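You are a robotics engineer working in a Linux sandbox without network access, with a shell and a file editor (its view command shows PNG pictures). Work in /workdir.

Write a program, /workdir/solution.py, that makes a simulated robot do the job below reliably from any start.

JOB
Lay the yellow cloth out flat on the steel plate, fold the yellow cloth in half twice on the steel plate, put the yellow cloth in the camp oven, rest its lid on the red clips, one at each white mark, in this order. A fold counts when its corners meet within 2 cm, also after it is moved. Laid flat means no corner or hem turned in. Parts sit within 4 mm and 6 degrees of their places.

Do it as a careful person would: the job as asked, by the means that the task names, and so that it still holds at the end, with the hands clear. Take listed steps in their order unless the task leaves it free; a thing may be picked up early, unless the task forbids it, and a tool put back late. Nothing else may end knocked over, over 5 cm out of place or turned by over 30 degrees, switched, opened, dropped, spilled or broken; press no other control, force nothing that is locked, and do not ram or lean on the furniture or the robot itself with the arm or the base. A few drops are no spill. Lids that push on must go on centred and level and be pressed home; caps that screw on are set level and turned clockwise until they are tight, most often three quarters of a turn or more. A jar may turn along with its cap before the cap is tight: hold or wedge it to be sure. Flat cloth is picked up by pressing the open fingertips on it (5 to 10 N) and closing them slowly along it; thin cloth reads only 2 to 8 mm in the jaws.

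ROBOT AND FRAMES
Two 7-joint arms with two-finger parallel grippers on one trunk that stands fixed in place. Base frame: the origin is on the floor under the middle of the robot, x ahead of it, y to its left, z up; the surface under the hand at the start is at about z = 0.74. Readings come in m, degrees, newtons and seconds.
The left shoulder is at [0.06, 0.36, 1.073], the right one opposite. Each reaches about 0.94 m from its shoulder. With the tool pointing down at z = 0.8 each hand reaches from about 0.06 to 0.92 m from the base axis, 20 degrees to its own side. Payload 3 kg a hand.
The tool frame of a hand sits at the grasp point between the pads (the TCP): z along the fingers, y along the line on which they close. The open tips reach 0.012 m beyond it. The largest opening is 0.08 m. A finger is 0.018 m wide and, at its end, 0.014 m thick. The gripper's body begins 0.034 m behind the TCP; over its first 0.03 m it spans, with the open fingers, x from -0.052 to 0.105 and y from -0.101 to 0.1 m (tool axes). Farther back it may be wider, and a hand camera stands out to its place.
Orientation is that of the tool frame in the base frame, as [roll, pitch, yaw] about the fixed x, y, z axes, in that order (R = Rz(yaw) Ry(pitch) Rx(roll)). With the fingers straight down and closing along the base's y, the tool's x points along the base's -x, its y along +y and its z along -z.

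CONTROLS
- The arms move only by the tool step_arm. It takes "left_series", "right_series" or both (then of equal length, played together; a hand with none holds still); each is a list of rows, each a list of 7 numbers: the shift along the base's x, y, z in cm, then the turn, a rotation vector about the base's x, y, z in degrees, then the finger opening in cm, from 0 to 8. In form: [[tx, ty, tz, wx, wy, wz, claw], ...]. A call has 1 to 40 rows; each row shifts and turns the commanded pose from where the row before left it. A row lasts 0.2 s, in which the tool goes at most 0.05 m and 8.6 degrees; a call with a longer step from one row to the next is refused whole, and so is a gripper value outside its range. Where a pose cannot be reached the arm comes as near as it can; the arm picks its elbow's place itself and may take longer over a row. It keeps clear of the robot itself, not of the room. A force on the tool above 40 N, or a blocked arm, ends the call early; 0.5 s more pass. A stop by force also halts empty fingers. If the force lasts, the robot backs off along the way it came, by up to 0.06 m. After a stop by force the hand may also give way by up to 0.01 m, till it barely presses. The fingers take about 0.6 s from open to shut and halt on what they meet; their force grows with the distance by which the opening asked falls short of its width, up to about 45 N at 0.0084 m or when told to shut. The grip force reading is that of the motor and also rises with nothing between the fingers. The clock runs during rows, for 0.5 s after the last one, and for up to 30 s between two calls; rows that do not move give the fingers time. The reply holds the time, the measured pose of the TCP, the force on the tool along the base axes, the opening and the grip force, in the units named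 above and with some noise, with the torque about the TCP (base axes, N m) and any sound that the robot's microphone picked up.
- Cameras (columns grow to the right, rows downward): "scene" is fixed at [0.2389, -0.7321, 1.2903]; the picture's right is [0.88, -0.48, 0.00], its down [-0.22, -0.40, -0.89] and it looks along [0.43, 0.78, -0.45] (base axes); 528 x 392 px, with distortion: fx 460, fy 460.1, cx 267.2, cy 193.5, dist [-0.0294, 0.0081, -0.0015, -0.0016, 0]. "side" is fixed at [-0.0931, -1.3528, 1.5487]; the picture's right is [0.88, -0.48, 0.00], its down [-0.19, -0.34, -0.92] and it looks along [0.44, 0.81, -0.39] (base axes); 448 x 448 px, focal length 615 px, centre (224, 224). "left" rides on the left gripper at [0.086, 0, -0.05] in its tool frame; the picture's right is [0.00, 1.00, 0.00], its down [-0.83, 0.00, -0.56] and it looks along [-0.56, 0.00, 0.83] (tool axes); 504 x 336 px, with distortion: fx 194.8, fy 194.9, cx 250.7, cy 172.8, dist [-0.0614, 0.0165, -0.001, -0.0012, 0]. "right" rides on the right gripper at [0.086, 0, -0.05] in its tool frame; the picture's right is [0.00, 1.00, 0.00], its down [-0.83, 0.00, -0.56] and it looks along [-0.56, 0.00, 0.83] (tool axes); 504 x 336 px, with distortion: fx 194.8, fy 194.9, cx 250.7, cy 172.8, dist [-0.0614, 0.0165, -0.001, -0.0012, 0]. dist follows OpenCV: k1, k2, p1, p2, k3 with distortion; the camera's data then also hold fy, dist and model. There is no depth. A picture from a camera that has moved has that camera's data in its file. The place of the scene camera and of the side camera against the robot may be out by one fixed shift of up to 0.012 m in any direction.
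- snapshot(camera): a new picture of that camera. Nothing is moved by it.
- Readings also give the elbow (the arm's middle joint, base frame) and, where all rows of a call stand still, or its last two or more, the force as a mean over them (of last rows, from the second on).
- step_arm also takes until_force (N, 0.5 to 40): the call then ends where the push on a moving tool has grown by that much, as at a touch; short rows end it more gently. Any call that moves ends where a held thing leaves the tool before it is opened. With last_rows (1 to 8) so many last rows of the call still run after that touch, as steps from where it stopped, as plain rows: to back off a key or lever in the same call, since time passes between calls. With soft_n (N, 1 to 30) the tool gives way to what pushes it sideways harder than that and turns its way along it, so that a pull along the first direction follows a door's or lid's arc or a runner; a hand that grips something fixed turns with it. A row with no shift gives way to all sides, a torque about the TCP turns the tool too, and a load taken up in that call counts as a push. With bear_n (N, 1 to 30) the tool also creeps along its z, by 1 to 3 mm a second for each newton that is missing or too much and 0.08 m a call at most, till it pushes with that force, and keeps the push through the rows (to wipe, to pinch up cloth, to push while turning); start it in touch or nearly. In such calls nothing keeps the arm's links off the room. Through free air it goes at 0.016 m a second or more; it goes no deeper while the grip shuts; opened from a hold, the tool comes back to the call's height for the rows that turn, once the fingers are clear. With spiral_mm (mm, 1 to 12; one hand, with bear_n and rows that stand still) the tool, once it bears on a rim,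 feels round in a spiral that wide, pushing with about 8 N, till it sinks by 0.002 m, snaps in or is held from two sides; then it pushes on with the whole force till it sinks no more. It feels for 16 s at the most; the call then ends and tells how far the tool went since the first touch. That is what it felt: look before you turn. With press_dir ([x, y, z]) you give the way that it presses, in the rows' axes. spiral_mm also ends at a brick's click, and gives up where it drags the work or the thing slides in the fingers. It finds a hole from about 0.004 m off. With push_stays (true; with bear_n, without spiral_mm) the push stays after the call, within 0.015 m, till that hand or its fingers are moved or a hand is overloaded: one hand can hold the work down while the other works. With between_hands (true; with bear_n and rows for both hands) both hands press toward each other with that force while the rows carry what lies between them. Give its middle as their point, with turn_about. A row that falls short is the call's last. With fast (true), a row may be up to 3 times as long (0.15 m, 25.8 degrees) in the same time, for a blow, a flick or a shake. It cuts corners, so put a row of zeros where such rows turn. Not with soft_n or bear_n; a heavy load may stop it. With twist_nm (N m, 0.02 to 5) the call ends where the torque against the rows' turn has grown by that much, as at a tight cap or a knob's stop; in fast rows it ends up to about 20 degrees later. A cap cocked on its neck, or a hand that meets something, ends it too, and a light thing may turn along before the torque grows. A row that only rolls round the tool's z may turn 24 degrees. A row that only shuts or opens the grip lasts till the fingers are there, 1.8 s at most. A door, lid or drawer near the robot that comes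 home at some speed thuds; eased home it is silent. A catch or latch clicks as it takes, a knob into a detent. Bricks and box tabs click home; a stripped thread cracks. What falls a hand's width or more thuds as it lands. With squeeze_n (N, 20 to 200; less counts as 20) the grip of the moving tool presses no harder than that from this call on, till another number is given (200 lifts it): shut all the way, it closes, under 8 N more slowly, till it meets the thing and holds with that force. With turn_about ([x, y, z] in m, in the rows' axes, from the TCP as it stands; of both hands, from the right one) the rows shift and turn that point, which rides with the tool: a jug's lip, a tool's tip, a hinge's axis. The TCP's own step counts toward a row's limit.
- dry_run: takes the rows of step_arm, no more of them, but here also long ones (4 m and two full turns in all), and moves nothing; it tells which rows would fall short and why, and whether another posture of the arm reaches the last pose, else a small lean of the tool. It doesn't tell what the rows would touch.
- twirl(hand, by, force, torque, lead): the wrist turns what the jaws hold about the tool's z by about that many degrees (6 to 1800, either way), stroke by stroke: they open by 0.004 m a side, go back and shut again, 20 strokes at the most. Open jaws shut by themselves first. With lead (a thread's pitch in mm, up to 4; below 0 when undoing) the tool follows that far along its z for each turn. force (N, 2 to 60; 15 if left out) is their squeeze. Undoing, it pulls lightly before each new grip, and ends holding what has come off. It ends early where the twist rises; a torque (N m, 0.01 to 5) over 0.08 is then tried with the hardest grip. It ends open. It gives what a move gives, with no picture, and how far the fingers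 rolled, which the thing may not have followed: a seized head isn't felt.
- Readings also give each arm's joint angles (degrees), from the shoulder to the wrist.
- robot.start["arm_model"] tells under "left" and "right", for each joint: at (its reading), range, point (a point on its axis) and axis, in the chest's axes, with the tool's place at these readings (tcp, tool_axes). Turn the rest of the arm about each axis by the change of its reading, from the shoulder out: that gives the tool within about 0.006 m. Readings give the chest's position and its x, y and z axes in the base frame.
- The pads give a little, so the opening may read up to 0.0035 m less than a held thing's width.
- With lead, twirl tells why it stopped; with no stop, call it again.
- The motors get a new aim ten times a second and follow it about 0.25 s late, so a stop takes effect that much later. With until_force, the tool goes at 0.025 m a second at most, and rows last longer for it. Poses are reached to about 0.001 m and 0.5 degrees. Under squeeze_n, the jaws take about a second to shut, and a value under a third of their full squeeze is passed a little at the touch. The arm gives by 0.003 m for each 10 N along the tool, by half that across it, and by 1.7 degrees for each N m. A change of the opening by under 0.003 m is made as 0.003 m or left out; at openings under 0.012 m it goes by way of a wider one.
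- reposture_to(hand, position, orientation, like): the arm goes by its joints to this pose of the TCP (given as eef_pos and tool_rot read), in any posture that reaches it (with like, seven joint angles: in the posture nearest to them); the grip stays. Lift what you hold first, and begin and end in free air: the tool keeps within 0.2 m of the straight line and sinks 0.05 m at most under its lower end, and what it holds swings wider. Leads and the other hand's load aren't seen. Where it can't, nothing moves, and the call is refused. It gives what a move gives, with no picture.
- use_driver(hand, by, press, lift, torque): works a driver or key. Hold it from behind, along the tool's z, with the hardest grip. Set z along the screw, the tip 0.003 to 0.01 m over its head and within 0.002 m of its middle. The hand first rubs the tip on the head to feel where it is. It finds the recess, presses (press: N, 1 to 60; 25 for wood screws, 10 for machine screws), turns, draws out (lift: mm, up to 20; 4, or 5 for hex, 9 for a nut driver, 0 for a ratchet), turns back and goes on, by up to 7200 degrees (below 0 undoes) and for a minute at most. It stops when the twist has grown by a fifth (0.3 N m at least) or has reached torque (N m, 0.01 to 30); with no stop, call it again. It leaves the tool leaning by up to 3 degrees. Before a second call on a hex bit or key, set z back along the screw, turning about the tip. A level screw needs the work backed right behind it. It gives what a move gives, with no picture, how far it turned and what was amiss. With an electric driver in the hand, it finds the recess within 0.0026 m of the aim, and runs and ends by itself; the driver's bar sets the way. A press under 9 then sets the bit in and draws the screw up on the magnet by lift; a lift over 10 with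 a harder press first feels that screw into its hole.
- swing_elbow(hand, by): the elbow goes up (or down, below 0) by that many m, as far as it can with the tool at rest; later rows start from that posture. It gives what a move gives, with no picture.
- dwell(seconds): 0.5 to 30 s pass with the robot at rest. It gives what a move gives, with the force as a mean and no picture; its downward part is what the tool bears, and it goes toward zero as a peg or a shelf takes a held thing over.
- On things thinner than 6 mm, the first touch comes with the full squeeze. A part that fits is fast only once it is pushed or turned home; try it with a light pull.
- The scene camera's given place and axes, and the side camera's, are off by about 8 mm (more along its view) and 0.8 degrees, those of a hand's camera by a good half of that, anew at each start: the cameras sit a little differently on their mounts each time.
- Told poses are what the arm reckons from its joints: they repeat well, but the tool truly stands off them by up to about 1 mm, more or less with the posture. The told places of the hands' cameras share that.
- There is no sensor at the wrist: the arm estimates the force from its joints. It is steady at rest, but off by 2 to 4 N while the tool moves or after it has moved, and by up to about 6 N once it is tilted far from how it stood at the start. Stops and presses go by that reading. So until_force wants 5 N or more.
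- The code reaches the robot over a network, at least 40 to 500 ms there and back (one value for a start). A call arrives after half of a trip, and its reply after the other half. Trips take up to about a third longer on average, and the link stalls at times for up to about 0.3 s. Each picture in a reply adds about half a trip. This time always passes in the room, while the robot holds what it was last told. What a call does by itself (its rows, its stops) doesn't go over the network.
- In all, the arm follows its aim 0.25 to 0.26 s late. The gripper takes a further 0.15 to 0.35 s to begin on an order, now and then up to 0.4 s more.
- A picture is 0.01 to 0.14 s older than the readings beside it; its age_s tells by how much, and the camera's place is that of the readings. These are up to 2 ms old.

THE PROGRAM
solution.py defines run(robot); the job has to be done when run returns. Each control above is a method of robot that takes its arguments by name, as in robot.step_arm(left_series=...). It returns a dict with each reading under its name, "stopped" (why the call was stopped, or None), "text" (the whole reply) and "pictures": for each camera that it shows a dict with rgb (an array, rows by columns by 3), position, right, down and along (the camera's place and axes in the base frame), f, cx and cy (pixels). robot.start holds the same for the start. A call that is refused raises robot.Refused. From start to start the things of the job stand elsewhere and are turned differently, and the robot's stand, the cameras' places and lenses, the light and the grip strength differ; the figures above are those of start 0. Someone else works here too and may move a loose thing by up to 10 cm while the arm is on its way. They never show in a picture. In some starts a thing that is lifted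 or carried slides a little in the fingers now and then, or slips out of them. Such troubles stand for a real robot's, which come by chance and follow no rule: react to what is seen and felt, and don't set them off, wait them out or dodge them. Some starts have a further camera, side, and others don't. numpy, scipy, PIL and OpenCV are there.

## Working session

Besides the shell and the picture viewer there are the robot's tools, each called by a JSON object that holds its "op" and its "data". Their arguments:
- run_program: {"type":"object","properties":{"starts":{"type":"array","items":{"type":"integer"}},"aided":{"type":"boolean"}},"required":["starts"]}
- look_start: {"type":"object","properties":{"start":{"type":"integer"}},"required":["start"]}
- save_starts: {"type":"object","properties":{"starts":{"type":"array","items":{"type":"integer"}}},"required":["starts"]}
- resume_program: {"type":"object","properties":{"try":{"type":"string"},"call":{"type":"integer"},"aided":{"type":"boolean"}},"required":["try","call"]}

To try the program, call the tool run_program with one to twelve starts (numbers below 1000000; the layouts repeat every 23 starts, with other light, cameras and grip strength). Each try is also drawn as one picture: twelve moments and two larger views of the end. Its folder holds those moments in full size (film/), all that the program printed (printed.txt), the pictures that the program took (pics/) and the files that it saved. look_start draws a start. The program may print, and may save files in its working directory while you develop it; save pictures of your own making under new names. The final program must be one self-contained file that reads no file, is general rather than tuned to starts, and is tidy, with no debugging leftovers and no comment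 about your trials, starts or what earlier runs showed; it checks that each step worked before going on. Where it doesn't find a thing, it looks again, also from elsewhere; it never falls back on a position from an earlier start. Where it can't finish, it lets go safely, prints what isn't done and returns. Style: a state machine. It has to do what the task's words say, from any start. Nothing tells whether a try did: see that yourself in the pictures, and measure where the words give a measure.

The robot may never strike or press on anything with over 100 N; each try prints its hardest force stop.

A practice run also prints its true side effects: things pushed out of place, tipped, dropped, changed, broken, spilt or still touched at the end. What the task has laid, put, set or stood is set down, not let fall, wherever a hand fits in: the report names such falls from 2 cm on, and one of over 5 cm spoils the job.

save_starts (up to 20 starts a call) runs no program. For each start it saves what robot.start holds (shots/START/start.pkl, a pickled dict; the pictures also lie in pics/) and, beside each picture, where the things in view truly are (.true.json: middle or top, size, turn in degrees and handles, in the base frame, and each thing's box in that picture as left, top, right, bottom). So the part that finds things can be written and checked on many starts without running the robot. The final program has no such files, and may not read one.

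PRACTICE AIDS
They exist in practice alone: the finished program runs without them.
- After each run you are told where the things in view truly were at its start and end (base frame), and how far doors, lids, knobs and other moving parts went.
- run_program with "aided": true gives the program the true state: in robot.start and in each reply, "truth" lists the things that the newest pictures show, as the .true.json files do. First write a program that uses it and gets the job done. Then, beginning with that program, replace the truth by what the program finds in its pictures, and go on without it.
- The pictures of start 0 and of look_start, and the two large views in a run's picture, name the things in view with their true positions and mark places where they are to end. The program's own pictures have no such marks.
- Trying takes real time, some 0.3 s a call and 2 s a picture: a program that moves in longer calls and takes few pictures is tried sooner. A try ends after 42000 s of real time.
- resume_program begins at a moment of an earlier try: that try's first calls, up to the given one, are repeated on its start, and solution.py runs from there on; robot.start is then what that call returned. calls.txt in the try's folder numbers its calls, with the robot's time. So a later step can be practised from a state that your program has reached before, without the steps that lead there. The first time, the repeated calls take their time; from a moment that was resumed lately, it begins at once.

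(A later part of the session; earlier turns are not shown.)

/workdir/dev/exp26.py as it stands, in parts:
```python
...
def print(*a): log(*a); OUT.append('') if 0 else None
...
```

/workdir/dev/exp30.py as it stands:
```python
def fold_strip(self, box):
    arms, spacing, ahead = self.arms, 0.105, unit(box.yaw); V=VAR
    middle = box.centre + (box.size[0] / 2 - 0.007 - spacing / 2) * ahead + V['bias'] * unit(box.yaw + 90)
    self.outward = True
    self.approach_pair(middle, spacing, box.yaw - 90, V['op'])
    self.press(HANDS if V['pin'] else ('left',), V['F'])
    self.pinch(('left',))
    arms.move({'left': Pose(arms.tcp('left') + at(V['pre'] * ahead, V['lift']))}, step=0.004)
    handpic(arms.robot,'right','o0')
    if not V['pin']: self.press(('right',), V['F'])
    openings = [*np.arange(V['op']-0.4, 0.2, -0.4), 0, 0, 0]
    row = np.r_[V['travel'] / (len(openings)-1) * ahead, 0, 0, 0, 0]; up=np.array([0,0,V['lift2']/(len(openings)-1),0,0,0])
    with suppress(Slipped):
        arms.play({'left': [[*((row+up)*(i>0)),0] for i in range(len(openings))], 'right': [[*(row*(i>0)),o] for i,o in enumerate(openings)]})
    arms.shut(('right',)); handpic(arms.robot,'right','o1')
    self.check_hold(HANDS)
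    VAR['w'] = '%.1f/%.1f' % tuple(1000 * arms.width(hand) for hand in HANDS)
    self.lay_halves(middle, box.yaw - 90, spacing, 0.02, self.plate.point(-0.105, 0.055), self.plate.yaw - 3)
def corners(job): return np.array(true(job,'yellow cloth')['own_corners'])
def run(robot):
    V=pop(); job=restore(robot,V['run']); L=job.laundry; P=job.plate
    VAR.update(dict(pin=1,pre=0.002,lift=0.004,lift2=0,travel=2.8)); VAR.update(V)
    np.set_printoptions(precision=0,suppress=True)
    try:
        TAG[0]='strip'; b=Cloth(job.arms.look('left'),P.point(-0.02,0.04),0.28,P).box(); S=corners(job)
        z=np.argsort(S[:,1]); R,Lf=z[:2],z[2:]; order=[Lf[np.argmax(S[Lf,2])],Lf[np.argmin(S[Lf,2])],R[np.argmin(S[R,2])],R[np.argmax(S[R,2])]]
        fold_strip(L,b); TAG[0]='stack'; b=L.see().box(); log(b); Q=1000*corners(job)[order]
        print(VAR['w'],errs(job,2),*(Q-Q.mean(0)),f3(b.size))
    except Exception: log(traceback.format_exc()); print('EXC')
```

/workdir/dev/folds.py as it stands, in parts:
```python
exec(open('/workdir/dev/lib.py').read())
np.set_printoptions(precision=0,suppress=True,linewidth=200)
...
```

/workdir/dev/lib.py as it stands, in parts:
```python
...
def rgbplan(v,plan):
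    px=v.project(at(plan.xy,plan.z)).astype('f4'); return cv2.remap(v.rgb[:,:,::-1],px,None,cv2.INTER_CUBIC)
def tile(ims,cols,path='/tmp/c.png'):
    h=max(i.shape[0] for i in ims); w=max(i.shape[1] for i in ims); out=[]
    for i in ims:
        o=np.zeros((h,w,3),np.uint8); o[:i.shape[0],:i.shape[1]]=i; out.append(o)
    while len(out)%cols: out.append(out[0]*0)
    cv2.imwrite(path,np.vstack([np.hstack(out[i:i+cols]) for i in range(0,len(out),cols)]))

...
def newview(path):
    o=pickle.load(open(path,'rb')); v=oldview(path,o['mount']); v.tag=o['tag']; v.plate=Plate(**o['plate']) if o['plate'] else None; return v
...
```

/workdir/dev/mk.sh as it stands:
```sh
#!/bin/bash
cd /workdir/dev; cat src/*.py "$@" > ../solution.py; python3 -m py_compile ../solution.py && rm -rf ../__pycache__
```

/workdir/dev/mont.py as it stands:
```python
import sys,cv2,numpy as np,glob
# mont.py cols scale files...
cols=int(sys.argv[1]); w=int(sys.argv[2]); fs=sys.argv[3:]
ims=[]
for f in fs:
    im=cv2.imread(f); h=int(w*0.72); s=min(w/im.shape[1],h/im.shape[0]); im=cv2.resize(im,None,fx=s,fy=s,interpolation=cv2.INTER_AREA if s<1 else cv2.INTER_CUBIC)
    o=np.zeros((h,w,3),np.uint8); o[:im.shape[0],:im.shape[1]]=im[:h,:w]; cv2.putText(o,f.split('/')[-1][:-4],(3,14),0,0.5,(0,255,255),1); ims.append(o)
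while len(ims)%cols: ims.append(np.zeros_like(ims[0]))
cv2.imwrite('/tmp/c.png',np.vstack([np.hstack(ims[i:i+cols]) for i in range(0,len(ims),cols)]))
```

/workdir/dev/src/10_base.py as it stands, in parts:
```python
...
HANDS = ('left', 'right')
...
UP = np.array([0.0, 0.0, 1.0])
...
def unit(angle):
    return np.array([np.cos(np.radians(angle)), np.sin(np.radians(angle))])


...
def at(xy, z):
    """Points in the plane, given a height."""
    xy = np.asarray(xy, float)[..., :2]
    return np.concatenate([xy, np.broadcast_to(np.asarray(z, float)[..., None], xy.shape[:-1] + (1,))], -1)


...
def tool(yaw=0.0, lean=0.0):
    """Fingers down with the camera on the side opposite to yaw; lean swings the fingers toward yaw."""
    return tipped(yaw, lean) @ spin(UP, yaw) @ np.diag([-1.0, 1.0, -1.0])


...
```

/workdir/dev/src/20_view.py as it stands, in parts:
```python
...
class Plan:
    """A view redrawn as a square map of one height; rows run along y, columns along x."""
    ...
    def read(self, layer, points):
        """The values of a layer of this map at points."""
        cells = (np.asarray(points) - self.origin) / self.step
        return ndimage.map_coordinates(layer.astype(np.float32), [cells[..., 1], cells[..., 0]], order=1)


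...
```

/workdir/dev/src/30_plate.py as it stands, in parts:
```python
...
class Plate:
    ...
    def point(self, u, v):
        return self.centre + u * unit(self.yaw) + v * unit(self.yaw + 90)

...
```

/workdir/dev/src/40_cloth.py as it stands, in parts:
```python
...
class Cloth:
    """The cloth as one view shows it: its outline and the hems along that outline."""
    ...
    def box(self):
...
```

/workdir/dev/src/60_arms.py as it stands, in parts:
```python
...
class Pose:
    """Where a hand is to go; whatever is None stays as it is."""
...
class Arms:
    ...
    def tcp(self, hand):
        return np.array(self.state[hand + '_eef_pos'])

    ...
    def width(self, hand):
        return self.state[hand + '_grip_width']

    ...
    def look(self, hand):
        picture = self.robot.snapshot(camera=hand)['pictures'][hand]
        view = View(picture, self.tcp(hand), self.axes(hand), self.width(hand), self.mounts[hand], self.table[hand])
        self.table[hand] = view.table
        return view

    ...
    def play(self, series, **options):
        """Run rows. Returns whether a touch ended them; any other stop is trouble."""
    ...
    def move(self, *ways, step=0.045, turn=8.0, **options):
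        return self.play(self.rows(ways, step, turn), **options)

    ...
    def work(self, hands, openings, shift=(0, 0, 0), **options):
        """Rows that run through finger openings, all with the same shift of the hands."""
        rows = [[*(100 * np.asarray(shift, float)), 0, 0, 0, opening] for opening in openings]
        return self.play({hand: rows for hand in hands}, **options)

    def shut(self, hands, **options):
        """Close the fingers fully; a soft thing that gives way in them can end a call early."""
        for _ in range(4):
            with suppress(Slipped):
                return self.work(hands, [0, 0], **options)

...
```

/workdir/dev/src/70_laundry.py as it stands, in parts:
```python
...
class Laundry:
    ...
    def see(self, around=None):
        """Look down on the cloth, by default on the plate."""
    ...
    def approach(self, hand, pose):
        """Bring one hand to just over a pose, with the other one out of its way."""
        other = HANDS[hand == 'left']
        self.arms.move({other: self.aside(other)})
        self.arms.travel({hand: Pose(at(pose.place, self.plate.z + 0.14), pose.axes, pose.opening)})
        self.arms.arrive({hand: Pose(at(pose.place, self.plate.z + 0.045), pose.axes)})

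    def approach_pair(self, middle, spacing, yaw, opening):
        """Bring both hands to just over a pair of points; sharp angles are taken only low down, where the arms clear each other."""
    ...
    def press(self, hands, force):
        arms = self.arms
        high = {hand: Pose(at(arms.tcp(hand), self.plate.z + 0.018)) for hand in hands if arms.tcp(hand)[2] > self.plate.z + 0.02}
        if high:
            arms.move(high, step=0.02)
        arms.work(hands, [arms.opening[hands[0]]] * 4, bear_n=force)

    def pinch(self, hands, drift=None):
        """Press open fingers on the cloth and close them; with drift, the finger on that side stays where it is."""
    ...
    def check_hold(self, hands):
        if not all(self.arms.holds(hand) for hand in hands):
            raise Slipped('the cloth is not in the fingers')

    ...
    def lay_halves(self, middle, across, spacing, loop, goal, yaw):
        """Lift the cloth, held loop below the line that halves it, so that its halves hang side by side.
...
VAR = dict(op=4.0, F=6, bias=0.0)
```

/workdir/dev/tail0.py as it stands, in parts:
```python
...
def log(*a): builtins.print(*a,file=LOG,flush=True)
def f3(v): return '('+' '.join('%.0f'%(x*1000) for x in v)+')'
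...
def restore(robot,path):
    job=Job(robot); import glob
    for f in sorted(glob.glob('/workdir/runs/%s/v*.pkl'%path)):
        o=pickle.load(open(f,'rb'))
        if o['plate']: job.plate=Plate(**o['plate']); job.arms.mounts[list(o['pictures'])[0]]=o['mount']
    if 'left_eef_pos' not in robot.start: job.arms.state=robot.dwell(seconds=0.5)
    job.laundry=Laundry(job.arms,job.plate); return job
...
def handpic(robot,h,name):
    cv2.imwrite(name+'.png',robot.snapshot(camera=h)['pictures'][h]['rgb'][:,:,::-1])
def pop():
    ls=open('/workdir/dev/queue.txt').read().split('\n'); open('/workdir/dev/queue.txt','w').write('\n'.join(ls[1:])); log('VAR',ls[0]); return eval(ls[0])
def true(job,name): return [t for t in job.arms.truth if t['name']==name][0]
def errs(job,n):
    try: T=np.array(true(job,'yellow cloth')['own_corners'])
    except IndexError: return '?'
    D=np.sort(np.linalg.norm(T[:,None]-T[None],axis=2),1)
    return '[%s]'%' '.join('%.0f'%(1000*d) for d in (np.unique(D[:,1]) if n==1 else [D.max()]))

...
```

{"op": "resume_program", "data": {"try": "068_start9", "call": 176, "aided": true}}

```text
start 9: the program ran to its end; ended at 314 s after 8 calls; force stops 0; side effects: ov cloth is still touched; picture: runs/074_start9/film.png
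truly, at the start (base frame, m): yellow cloth middle [0.676, 0.537, 0.759], its own corners [[0.671, 0.546, 0.741], [0.682, 0.451, 0.746], [0.697, 0.456, 0.763], [0.602, 0.611, 0.741]], 29% lying open; steel plate top [0.765, 0.085, 0.74], turned -90.0 degrees; oven top [0.806, -0.208, 0.766], turned -90.0 degrees; camp oven middle [0.806, -0.208, 0.786], turned -90.0 degrees; rim clip middle [0.608, -0.117, 0.76], turned -93.0 degrees; rim clip middle [0.605, -0.171, 0.76], turned -93.0 degrees; rim clip middle [0.602, -0.225, 0.76], turned -93.0 degrees; rim clip middle [0.599, -0.279, 0.76], turned -93.0 degrees; rim clip middle [0.596, -0.333, 0.76], turned -93.0 degrees; camp oven lid middle [0.945, 0.444, 0.766], turned -86.0 degrees; clip board middle [0.602, -0.225, 0.752], turned -93.0 degrees
truly, at the end (base frame, m): yellow cloth middle [0.663, 0.118, 0.742], its own corners [[0.625, -0.031, 0.741], [0.584, 0.243, 0.741], [0.581, 0.25, 0.745], [0.611, -0.024, 0.748]], 52% lying open; steel plate top [0.765, 0.085, 0.74], turned -90.0 degrees; oven top [0.806, -0.208, 0.766], turned -90.0 degrees; camp oven middle [0.806, -0.208, 0.786], turned -90.0 degrees; rim clip middle [0.608, -0.117, 0.76], turned -93.0 degrees; rim clip middle [0.605, -0.171, 0.76], turned -93.0 degrees; rim clip middle [0.602, -0.225, 0.76], turned -93.0 degrees; rim clip middle [0.599, -0.279, 0.76], turned -93.0 degrees; rim clip middle [0.596, -0.333, 0.76], turned -93.0 degrees; camp oven lid middle [0.945, 0.444, 0.766], turned -86.0 degrees; clip board middle [0.602, -0.225, 0.752], turned -93.0 degrees; camp oven leaflet middle [1.088, 0.012, 0.873], turned -96.0 degrees; burner head middle [0.875, 0.075, 0.388], turned -90.0 degrees; gas knob middle [0.875, 0.14, 0.381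], turned -90.0 degrees
EXC
```

```bash
cd /workdir/dev; cat queue.txt; for r in 073 074; do echo == $r; grep -v '^    \|^  File\|^Traceback\|^Box\|^plate' ../runs/${r}_start9/log.txt | tail -9 | cut -c1-260; done; python3 mont.py 4 420 ../runs/07[1-4]_start9/o[01].png
```

```text
== 073
  307.4 l(646 276 958) q26/1/60 y-135 w40.0 F(-1 1 1) r(644 -64 958) q-3/16/26 y45 w40.0 F(-0 -0 -0)  
  310.9 l(728 125 848) q41/-31/74 y-174 w40.0 F(-1 -1 1) r(623 116 847) q-26/11/27 y6 w40.0 F(1 -0 1)  
  312.1 l(727 126 783) q39/-32/69 y-174 w40.0 F(0 3 1) r(623 115 782) q-23/12/22 y6 w40.0 F(1 -2 0)  
  313.6 l(728 126 757) q58/-55/76 y-174 w40.0 F(-0 1 1)  
  315.5 l(728 127 755) q69/-68/82 y-174 w39.8 F(0 0 7) {'bear_n': 6} 
  316.9 l(728 127 755) q69/-68/82 y-174 w39.8 F(0 0 7) {'bear_n': 7} 
  320.0 l(728 127 755) q74/-73/84 y-174 w24.2 F(1 2 8) {'bear_n': 7}  left hand out of reach, approached as far as the arm can: row 3 (row 3: the arm would meet the robot's body; short by 0.0 m and 0.0 degrees)
<run_path>.Unreachable: a pose is out of reach

== 074
VAR dict(run='068_start9',pin=0,lift=0.03,pre=-0.004)
look 1 strip left 298.5 (625 -31 741)(584 243 741)(581 250 745)(611 -24 748) 0.52 0.756
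  300.0 l(620 126 1013) q-24/-41/16 y-179 w40.0 F(-1 2 -0) r(579 -148 989) q-20/10/26 y-89 w40.0 F(-1 -0 2)  
  308.1 l(646 276 959) q26/2/60 y-135 w40.0 F(-0 2 2) r(645 -64 958) q-3/16/26 y45 w40.0 F(-0 0 1)  
  311.8 l(728 125 847) q44/-33/75 y-174 w40.0 F(-1 1 -0) r(623 115 848) q-26/10/27 y6 w40.0 F(-0 -3 -1)  
  313.0 l(727 125 783) q41/-35/69 y-174 w40.0 F(-0 4 -0) r(623 115 782) q-23/12/22 y6 w40.0 F(-0 -0 0)  
  314.4 l(727 125 762) q55/-51/74 y-174 w40.0 F(-1 2 0)   left hand out of reach, approached as far as the arm can: row 2 (row 2: the arm would meet the other arm; short by 0.006 m and 0.0 degrees)
<run_path>.Unreachable: a pose is out of reach
```

View /tmp/c.png

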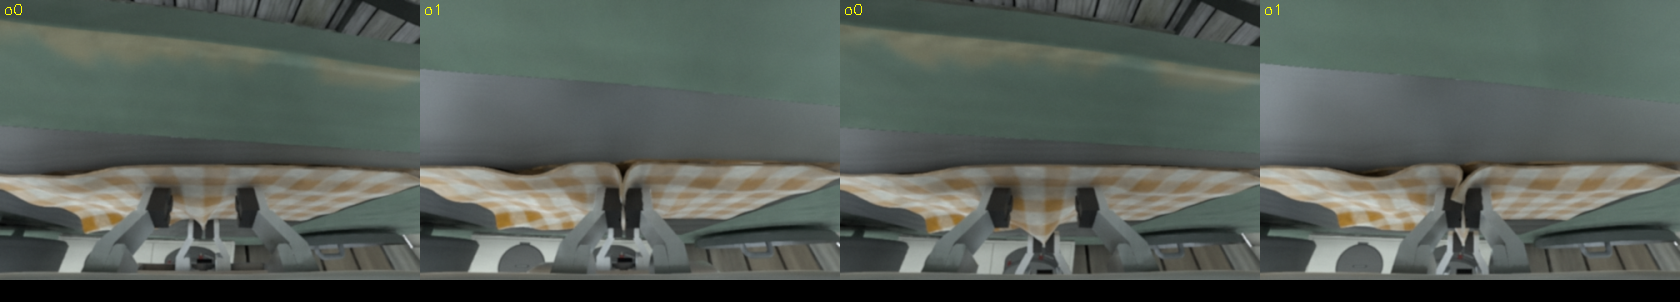

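```bash
cd /workdir/dev; python3 - <<'E'
s=open('exp30.py').read()
new='''def fold_strip(self, box):
    arms, ahead = self.arms, unit(box.yaw); V=VAR
    spacing = box.size[0] - 0.007 - V['contact'] - 0.0044
    middle = box.centre + (box.size[0] / 2 - 0.007 - spacing / 2) * ahead + V['bias'] * unit(box.yaw + 90)
    self.outward = True
    self.approach_pair(middle, spacing, box.yaw - 90, V['op'])
    def right(d, h): return {'right': Pose(at(home + d * ahead, h))}
    home = arms.tcp('right')[:2]
    if V['drag']:
        arms.move({h: Pose(at(arms.tcp(h)[:2] + (h == 'right') * V['in'] * ahead, self.plate.z + 0.025)) for h in HANDS}, step=0.02)
        self.press(HANDS, V['F0']); z = arms.tcp('right')[2]
        arms.move(right(V['in'] + V['drag'], z), step=0.004, bear_n=V['F0'])
        handpic(arms.robot,'right','o0')
        arms.move(right(V['in'] + V['drag'], z + 0.007), right(0, z + 0.005), step=0.008)
        handpic(arms.robot,'right','o1')
    if V['mode']=='both':
        self.pinch(HANDS)
    else:
        self.press(HANDS, V['F'])
        if V['mode']=='nopin': arms.move({'right': Pose(arms.tcp('right') + 0.006 * UP)})
        self.pinch(('left',))
        arms.move({'left': Pose(arms.tcp('left') + at(V['pre'] * ahead, V['lift']))}, step=0.004)
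        handpic(arms.robot,'right','o2')
        if V['mode']=='nopin': self.press(('right',), V['F'])
        openings = [*np.arange(V['op']-0.4, 0.2, -0.4), 0, 0, 0]
        row = np.r_[V['travel'] / (len(openings)-1) * ahead, 0, 0, 0, 0]
        with suppress(Slipped):
            arms.play({'left': [[*(row*(i>0)),0] for i in range(len(openings))], 'right': [[*(row*(i>0)),o] for i,o in enumerate(openings)]})
        arms.shut(('right',))
    handpic(arms.robot,'right','o3')
    self.check_hold(HANDS)
    VAR['w'] = '%.1f/%.1f' % tuple(1000 * arms.width(hand) for hand in HANDS)
    self.lay_halves(middle, box.yaw - 90, spacing, 0.02, self.plate.point(-0.105, 0.055), self.plate.yaw - 3)
'''
s=new+s[s.index('def corners'):]
s=s.replace("dict(pin=1,","dict(mode='both',F0=3,drag=0,contact=0.02,**{'in':0.003},")
open('exp30.py','w').write(s)
E
./mk.sh tail0.py exp30.py; cat > queue.txt <<'E'
dict(run='068_start9',contact=0.011,drag=0.018)
dict(run='068_start9',contact=0.014,mode='nopin',lift=0.02,pre=0)
E
```

```text
(no output)
```

{"op": "resume_program", "data": {"try": "068_start9", "call": 176, "aided": true}}

```text
start 9: the program ran to its end; ended at 316 s after 11 calls; force stops 0; side effects: ov cloth is still touched; picture: runs/075_start9/film.png
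truly, at the start (base frame, m): yellow cloth middle [0.676, 0.537, 0.759], its own corners [[0.671, 0.546, 0.741], [0.682, 0.451, 0.746], [0.697, 0.456, 0.763], [0.602, 0.611, 0.741]], 29% lying open; steel plate top [0.765, 0.085, 0.74], turned -90.0 degrees; oven top [0.806, -0.208, 0.766], turned -90.0 degrees; camp oven middle [0.806, -0.208, 0.786], turned -90.0 degrees; rim clip middle [0.608, -0.117, 0.76], turned -93.0 degrees; rim clip middle [0.605, -0.171, 0.76], turned -93.0 degrees; rim clip middle [0.602, -0.225, 0.76], turned -93.0 degrees; rim clip middle [0.599, -0.279, 0.76], turned -93.0 degrees; rim clip middle [0.596, -0.333, 0.76], turned -93.0 degrees; camp oven lid middle [0.945, 0.444, 0.766], turned -86.0 degrees; clip board middle [0.602, -0.225, 0.752], turned -93.0 degrees
truly, at the end (base frame, m): yellow cloth middle [0.664, 0.117, 0.742], its own corners [[0.626, -0.03, 0.741], [0.584, 0.242, 0.741], [0.582, 0.248, 0.745], [0.612, -0.023, 0.748]], 51% lying open; steel plate top [0.765, 0.085, 0.74], turned -90.0 degrees; oven top [0.806, -0.208, 0.766], turned -90.0 degrees; camp oven middle [0.806, -0.208, 0.786], turned -90.0 degrees; rim clip middle [0.608, -0.117, 0.76], turned -93.0 degrees; rim clip middle [0.605, -0.171, 0.76], turned -93.0 degrees; rim clip middle [0.602, -0.225, 0.76], turned -93.0 degrees; rim clip middle [0.599, -0.279, 0.76], turned -93.0 degrees; rim clip middle [0.596, -0.333, 0.76], turned -93.0 degrees; camp oven lid middle [0.945, 0.444, 0.766], turned -86.0 degrees; clip board middle [0.602, -0.225, 0.752], turned -93.0 degrees; camp oven leaflet middle [1.088, 0.012, 0.873], turned -96.0 degrees; burner head middle [0.875, 0.075, 0.388], turned -90.0 degrees; gas knob middle [0.875, 0.14, 0.381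], turned -90.0 degrees
EXC
```

{"op": "resume_program", "data": {"try": "068_start9", "call": 176, "aided": true}}

```text
start 9: the program ran to its end; ended at 371 s after 32 calls; force stops 0; side effects: none; picture: runs/076_start9/film.png
truly, at the start (base frame, m): yellow cloth middle [0.676, 0.537, 0.759], its own corners [[0.671, 0.546, 0.741], [0.682, 0.451, 0.746], [0.697, 0.456, 0.763], [0.602, 0.611, 0.741]], 29% lying open; steel plate top [0.765, 0.085, 0.74], turned -90.0 degrees; oven top [0.806, -0.208, 0.766], turned -90.0 degrees; camp oven middle [0.806, -0.208, 0.786], turned -90.0 degrees; rim clip middle [0.608, -0.117, 0.76], turned -93.0 degrees; rim clip middle [0.605, -0.171, 0.76], turned -93.0 degrees; rim clip middle [0.602, -0.225, 0.76], turned -93.0 degrees; rim clip middle [0.599, -0.279, 0.76], turned -93.0 degrees; rim clip middle [0.596, -0.333, 0.76], turned -93.0 degrees; camp oven lid middle [0.945, 0.444, 0.766], turned -86.0 degrees; clip board middle [0.602, -0.225, 0.752], turned -93.0 degrees
truly, at the end (base frame, m): yellow cloth middle [0.651, 0.143, 0.745], its own corners [[0.552, 0.127, 0.741], [0.554, 0.128, 0.743], [0.591, 0.071, 0.744], [0.597, 0.07, 0.741]], 31% lying open; steel plate top [0.765, 0.085, 0.74], turned -90.0 degrees; oven top [0.806, -0.208, 0.766], turned -90.0 degrees; camp oven middle [0.806, -0.208, 0.786], turned -90.0 degrees; rim clip middle [0.608, -0.117, 0.76], turned -93.0 degrees; rim clip middle [0.605, -0.171, 0.76], turned -93.0 degrees; rim clip middle [0.602, -0.225, 0.76], turned -93.0 degrees; rim clip middle [0.599, -0.279, 0.76], turned -93.0 degrees; rim clip middle [0.596, -0.333, 0.76], turned -93.0 degrees; camp oven lid middle [0.945, 0.444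, 0.766], turned -86.0 degrees; clip board middle [0.602, -0.225, 0.752], turned -93.0 degrees
2.9/2.1 [73] [ 18. -28.   2.] [-20.  29.   1.] [-22.  28.  -1.] [ 24. -29.  -1.] (170 147)
```

```bash
cd /workdir/dev; for r in 075 076; do echo == $r; grep -v '^    \|^  File\|^Traceback\|^Box\|^plate' ../runs/${r}_start9/log.txt | sed -n 7,20p | sed 's/ q[^ ]* y[^ ]*//g' | cut -c1-200; done; python3 mont.py 3 500 ../runs/07[56]_start9/o[0123].png
```

```text
== 075
  312.8 l(728 126 763) w40.0 F(1 3 1) r(616 114 763) w40.0 F(1 -1 1)  
  313.6 l(728 126 756) w40.0 F(-0 1 0) r(617 114 757) w40.0 F(-1 0 4)  
  315.0 l(728 126 755) w40.0 F(-2 1 5) r(616 114 757) w40.0 F(-0 0 3) {'bear_n': 3} 
  316.0 r(620 114 757) w40.0 F(-1 -0 1) {'bear_n': 3}  right hand out of reach, approached as far as the arm can: row 2 (row 2: the arm would meet the robot's body; short by 0.003 m and 0.0 degrees)
<run_path>.Unreachable: a pose is out of reach

== 076
  315.1 l(729 126 756) w40.0 F(-1 0 -0) r(616 114 757) w40.0 F(0 1 2)  
  316.5 l(729 126 755) w40.0 F(0 3 6) r(616 114 756) w40.0 F(-1 0 7) {'bear_n': 6} 
  317.3 r(616 114 760) w40.0 F(1 0 -2)  
  318.7 l(729 126 755) w40.0 F(-1 3 8) {'bear_n': 7} 
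  329.3 l(729 125 755) w2.9 F(1 2 4) {'bear_n': 7} 
  330.3 l(729 125 755) w2.9 F(-0 2 8) {'bear_n': 7} 
  332.1 l(727 126 769) w2.6 F(-1 1 -0)  
  333.0 r(616 114 757) w40.0 F(1 -2 3)  
  334.4 r(617 115 756) w40.0 F(-1 -2 7) {'bear_n': 6} 
  337.8 l(755 128 769) w2.9 F(-0 2 -1) r(645 118 757) w2.1 F(-2 1 8)  
  338.8 r(645 118 757) w2.1 F(-1 1 7)  
  341.3 l(723 144 882) w2.9 F(-2 -1 -0) r(620 96 879) w2.1 F(2 1 1)  
  346.5 l(494 205 797) w2.6 F(1 0 0) r(489 94 798) w2.1 F(-0 3 0)  
  349.7 l(713 194 765) w2.6 F(-3 -2 2) r(705 82 764) w2.1 F(-1 2 2)  
```

View /tmp/c.png

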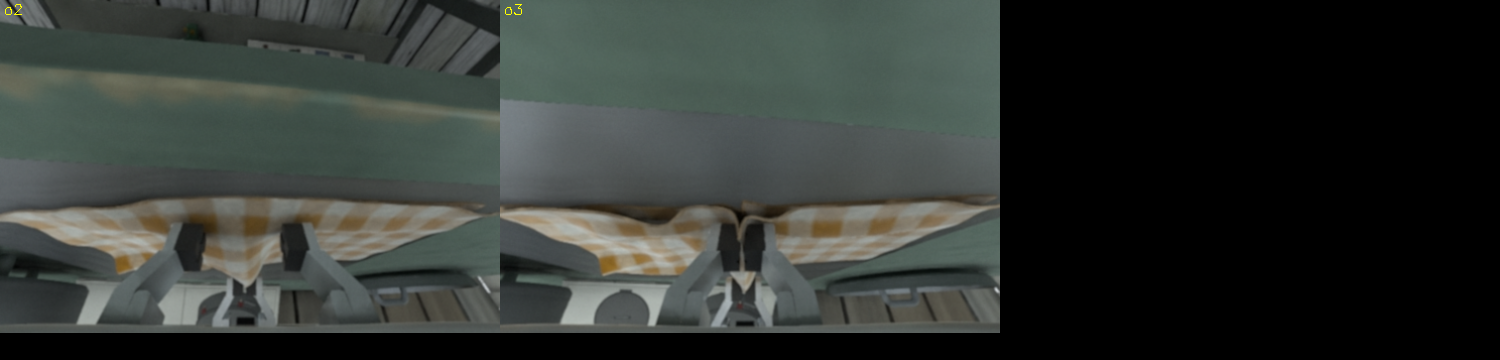

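```bash
cd /workdir/dev; python3 - <<'E'
s=open('exp30.py').read()
a=s.index("    self.approach_pair"); b=s.index("    if V['mode']=='both'")
s=s[:a]+'''    if V['drag']:
        start = box.centre - (box.size[0] / 2 - V['in']) * ahead
        self.approach('left', Pose(start, tool(box.yaw), V['op0']))
        self.press(('left',), V['F0'])
        arms.move({'left': Pose(arms.tcp('left') + at(V['drag'] * ahead, 0))}, {'left': Pose()}, step=0.004, bear_n=V['F0'])
        TAG[0]='dragged'; self.see()
    self.approach_pair(middle, spacing, box.yaw - 90, V['op'])
    self.press(HANDS, V['F']); handpic(arms.robot,'right','o0')
'''+s[b:]
s=s.replace("'in':0.003","'in':0.014,'op0':4")
open('exp30.py','w').write(s)
E
./mk.sh tail0.py exp30.py; cat > queue.txt <<'E'
dict(run='068_start9',contact=0.011,drag=0.018)
E
cat > shows.py <<'E'
exec(open('/workdir/dev/lib.py').read())
ims=[]
for d in sys.argv[1:]:
    for f in sorted(glob.glob('/workdir/runs/%s*/v*.pkl'%d)):
        v=newview(f); pl=Plan(v,v.plate.point(-0.1,0.04),0.16,0.742,0.0008); im=rgbplan(v,pl).copy()
        for t in v.truth:
            if t['name']=='yellow cloth':
                for q in t['own_corners']: cv2.circle(im,tuple(np.round((q[:2]-pl.origin)/pl.step).astype(int).tolist()),2,(255,0,0),-1)
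        im=np.ascontiguousarray(im.transpose(1,0,2)[::-1,::-1][70:330]); cv2.putText(im,d+v.tag,(3,12),0,0.45,(0,255,255)); ims.append(im)
    for f in sorted(glob.glob('/workdir/runs/%s*/o*.png'%d)): ims.append(cv2.resize(cv2.imread(f),(390,260)))
tile(ims,5)
E
```

```text
(no output)
```

{"op": "resume_program", "data": {"try": "068_start9", "call": 176, "aided": true}}

```text
start 9: the program ran to its end; ended at 374 s after 41 calls; force stops 0; side effects: none; picture: runs/077_start9/film.png
truly, at the start (base frame, m): yellow cloth middle [0.676, 0.537, 0.759], its own corners [[0.671, 0.546, 0.741], [0.682, 0.451, 0.746], [0.697, 0.456, 0.763], [0.602, 0.611, 0.741]], 29% lying open; steel plate top [0.765, 0.085, 0.74], turned -90.0 degrees; oven top [0.806, -0.208, 0.766], turned -90.0 degrees; camp oven middle [0.806, -0.208, 0.786], turned -90.0 degrees; rim clip middle [0.608, -0.117, 0.76], turned -93.0 degrees; rim clip middle [0.605, -0.171, 0.76], turned -93.0 degrees; rim clip middle [0.602, -0.225, 0.76], turned -93.0 degrees; rim clip middle [0.599, -0.279, 0.76], turned -93.0 degrees; rim clip middle [0.596, -0.333, 0.76], turned -93.0 degrees; camp oven lid middle [0.945, 0.444, 0.766], turned -86.0 degrees; clip board middle [0.602, -0.225, 0.752], turned -93.0 degrees
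truly, at the end (base frame, m): yellow cloth middle [0.643, 0.187, 0.745], its own corners [[0.551, 0.285, 0.741], [0.544, 0.245, 0.741], [0.586, 0.086, 0.745], [0.588, 0.091, 0.741]], 39% lying open; steel plate top [0.765, 0.085, 0.74], turned -90.0 degrees; oven top [0.806, -0.208, 0.766], turned -90.0 degrees; camp oven middle [0.806, -0.208, 0.786], turned -90.0 degrees; rim clip middle [0.608, -0.117, 0.76], turned -93.0 degrees; rim clip middle [0.605, -0.171, 0.76], turned -93.0 degrees; rim clip middle [0.602, -0.225, 0.76], turned -93.0 degrees; rim clip middle [0.599, -0.279, 0.76], turned -93.0 degrees; rim clip middle [0.596, -0.333, 0.76], turned -93.0 degrees; camp oven lid middle [0.945, 0.444, 0.766], turned -86.0 degrees; clip board middle [0.602, -0.225, 0.752], turned -93.0 degrees
2.3/2.1 [202] [ 19. -91.   3.] [-23.  68.  -1.] [-16. 108.  -1.] [ 21. -86.  -1.] (168 196)
```

```bash
cd /workdir/dev; python3 shows.py 077; grep look ../runs/077*/log.txt
```

```text
look 1 strip left 298.5 (625 -31 741)(584 243 741)(581 250 745)(611 -24 748) 0.52 0.756
look 2 dragged left 322.3 (639 -29 741)(599 244 741)(597 250 745)(625 -22 748) 0.51 0.758
look 3 stack left 374.2 (551 285 741)(544 245 741)(586 86 745)(588 91 741) 0.39 0.765
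```

View /tmp/c.png

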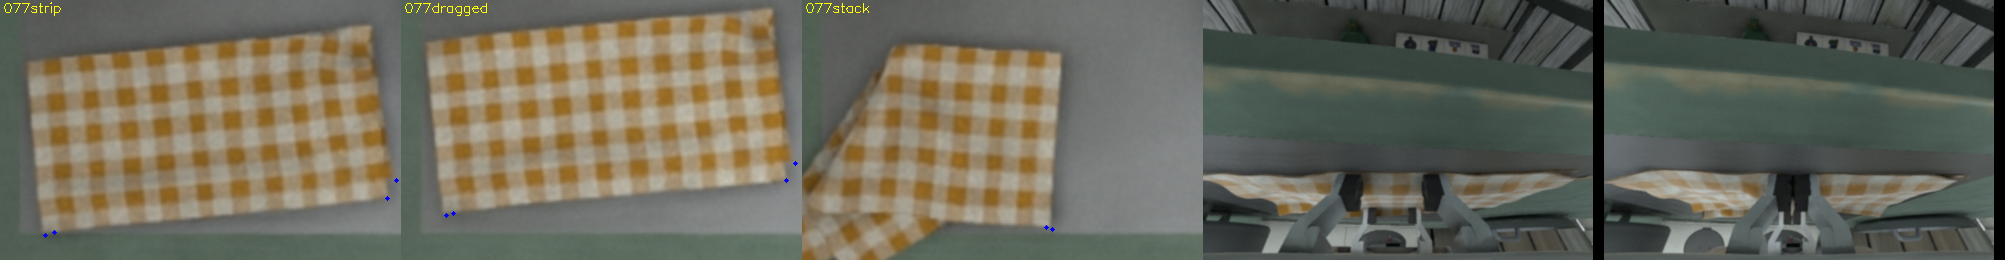

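```bash
cd /workdir/dev; cat > exp31.py <<'E'
def corners(job): return np.array(true(job,'yellow cloth')['own_corners'])
def run(robot):
    V=pop(); job=restore(robot,V['run']); L=job.laundry; P=job.plate; arms=job.arms
    np.set_printoptions(precision=0,suppress=True)
    try:
        TAG[0]='strip'; box=Cloth(job.arms.look('left'),P.point(-0.02,0.04),0.28,P).box(); S=corners(job)
        z=np.argsort(S[:,1]); R,Lf=z[:2],z[2:]; order=[Lf[np.argmax(S[Lf,2])],Lf[np.argmin(S[Lf,2])],R[np.argmin(S[R,2])],R[np.argmax(S[R,2])]]
        ahead=unit(box.yaw); spacing=V['sp']; middle = box.centre + (box.size[0] / 2 - 0.007 - spacing / 2) * ahead
        L.outward=True; L.approach_pair(middle, spacing, box.yaw - 90, V['op']); L.press(HANDS,3)
        arms.move({'right':Pose(arms.tcp('right')+0.006*UP,None,V['opr'])})
        L.pinch(('left',)); l0,r0=arms.tcp('left'),arms.tcp('right'); n=0
        for dl,hl,dr in V['way']:
            arms.move({'left':Pose(l0+at(dl*ahead,hl)/1000),'right':Pose(r0+at(dr*ahead,0)/1000)},step=0.005)
            handpic(robot,'right','o%d'%n); n+=1
        if V.get('F'): L.press(('right',),V['F'])
        else: arms.move({'right':Pose(arms.tcp('right')-0.004*UP)})
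        with suppress(Slipped): arms.work(('right',),[*np.arange(V['opr']-0.5,0.2,-0.5),0])
        arms.shut(('right',)); handpic(robot,'right','o%d'%n)
        w = '%.1f/%.1f' % tuple(1000 * arms.width(hand) for hand in HANDS)
        L.lay_halves(middle, box.yaw - 90, spacing, 0.02, P.point(-0.105, 0.055), P.yaw - 3)
        TAG[0]='stack'; b=L.see().box(); log(b); Q=1000*corners(job)[order]
        print(w,errs(job,2),*(Q-Q.mean(0)),f3(b.size))
    except Exception: log(traceback.format_exc()); print('EXC')
E
./mk.sh tail0.py exp31.py; cat > queue.txt <<'E'
dict(run='068_start9',sp=0.112,op=4,opr=5,F=4,way=[(0,4,0),(14,4,14),(28,4,28),(28,20,28),(26,35,28)])
E
```

```text
(no output)
```

{"op": "resume_program", "data": {"try": "068_start9", "call": 176, "aided": true}}

```text
start 9: the program ran to its end; ended at 386 s after 40 calls; force stops 0; side effects: none; picture: runs/078_start9/film.png
truly, at the start (base frame, m): yellow cloth middle [0.676, 0.537, 0.759], its own corners [[0.671, 0.546, 0.741], [0.682, 0.451, 0.746], [0.697, 0.456, 0.763], [0.602, 0.611, 0.741]], 29% lying open; steel plate top [0.765, 0.085, 0.74], turned -90.0 degrees; oven top [0.806, -0.208, 0.766], turned -90.0 degrees; camp oven middle [0.806, -0.208, 0.786], turned -90.0 degrees; rim clip middle [0.608, -0.117, 0.76], turned -93.0 degrees; rim clip middle [0.605, -0.171, 0.76], turned -93.0 degrees; rim clip middle [0.602, -0.225, 0.76], turned -93.0 degrees; rim clip middle [0.599, -0.279, 0.76], turned -93.0 degrees; rim clip middle [0.596, -0.333, 0.76], turned -93.0 degrees; camp oven lid middle [0.945, 0.444, 0.766], turned -86.0 degrees; clip board middle [0.602, -0.225, 0.752], turned -93.0 degrees
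truly, at the end (base frame, m): yellow cloth middle [0.693, 0.12, 0.745], its own corners [[0.632, 0.047, 0.741], [0.637, 0.048, 0.744], [0.635, 0.047, 0.75], [0.648, 0.048, 0.741]], 26% lying open; steel plate top [0.765, 0.085, 0.74], turned -90.0 degrees; oven top [0.806, -0.208, 0.766], turned -90.0 degrees; camp oven middle [0.806, -0.208, 0.786], turned -90.0 degrees; rim clip middle [0.608, -0.117, 0.76], turned -93.0 degrees; rim clip middle [0.605, -0.171, 0.76], turned -93.0 degrees; rim clip middle [0.602, -0.225, 0.76], turned -93.0 degrees; rim clip middle [0.599, -0.279, 0.76], turned -93.0 degrees; rim clip middle [0.596, -0.333, 0.76], turned -93.0 degrees; camp oven lid middle [0.945, 0.444, 0.766], turned -86.0 degrees; clip board middle [0.602, -0.225, 0.752], turned -93.0 degrees
2.9/4.2 [16] [-3. -0.  6.] [-1.  0.  0.] [-6. -0. -3.] [10.  0. -3.] (143 140)
```

```bash
cd /workdir/dev; sed -i 's/tile(ims,5)/tile(ims,4)/' shows.py; python3 shows.py 078; tail -3 ../runs/078*/log.txt | cut -c1-200
```

```text
  385.9 l(620 126 1012) q-22/-40/15 y-179 w80.1 F(0 -1 -2)  
look 2 stack left 385.9 (632 47 741)(637 48 744)(635 47 750)(648 48 741) 0.26 0.767
Box(centre=array([1., 0.]), yaw=np.float64(6.687028320696487), size=array([0., 0.]), side_gaps=array([0., 0., 0., 0.]), corner_gaps=array([0., 0., 0., 0.]))
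```

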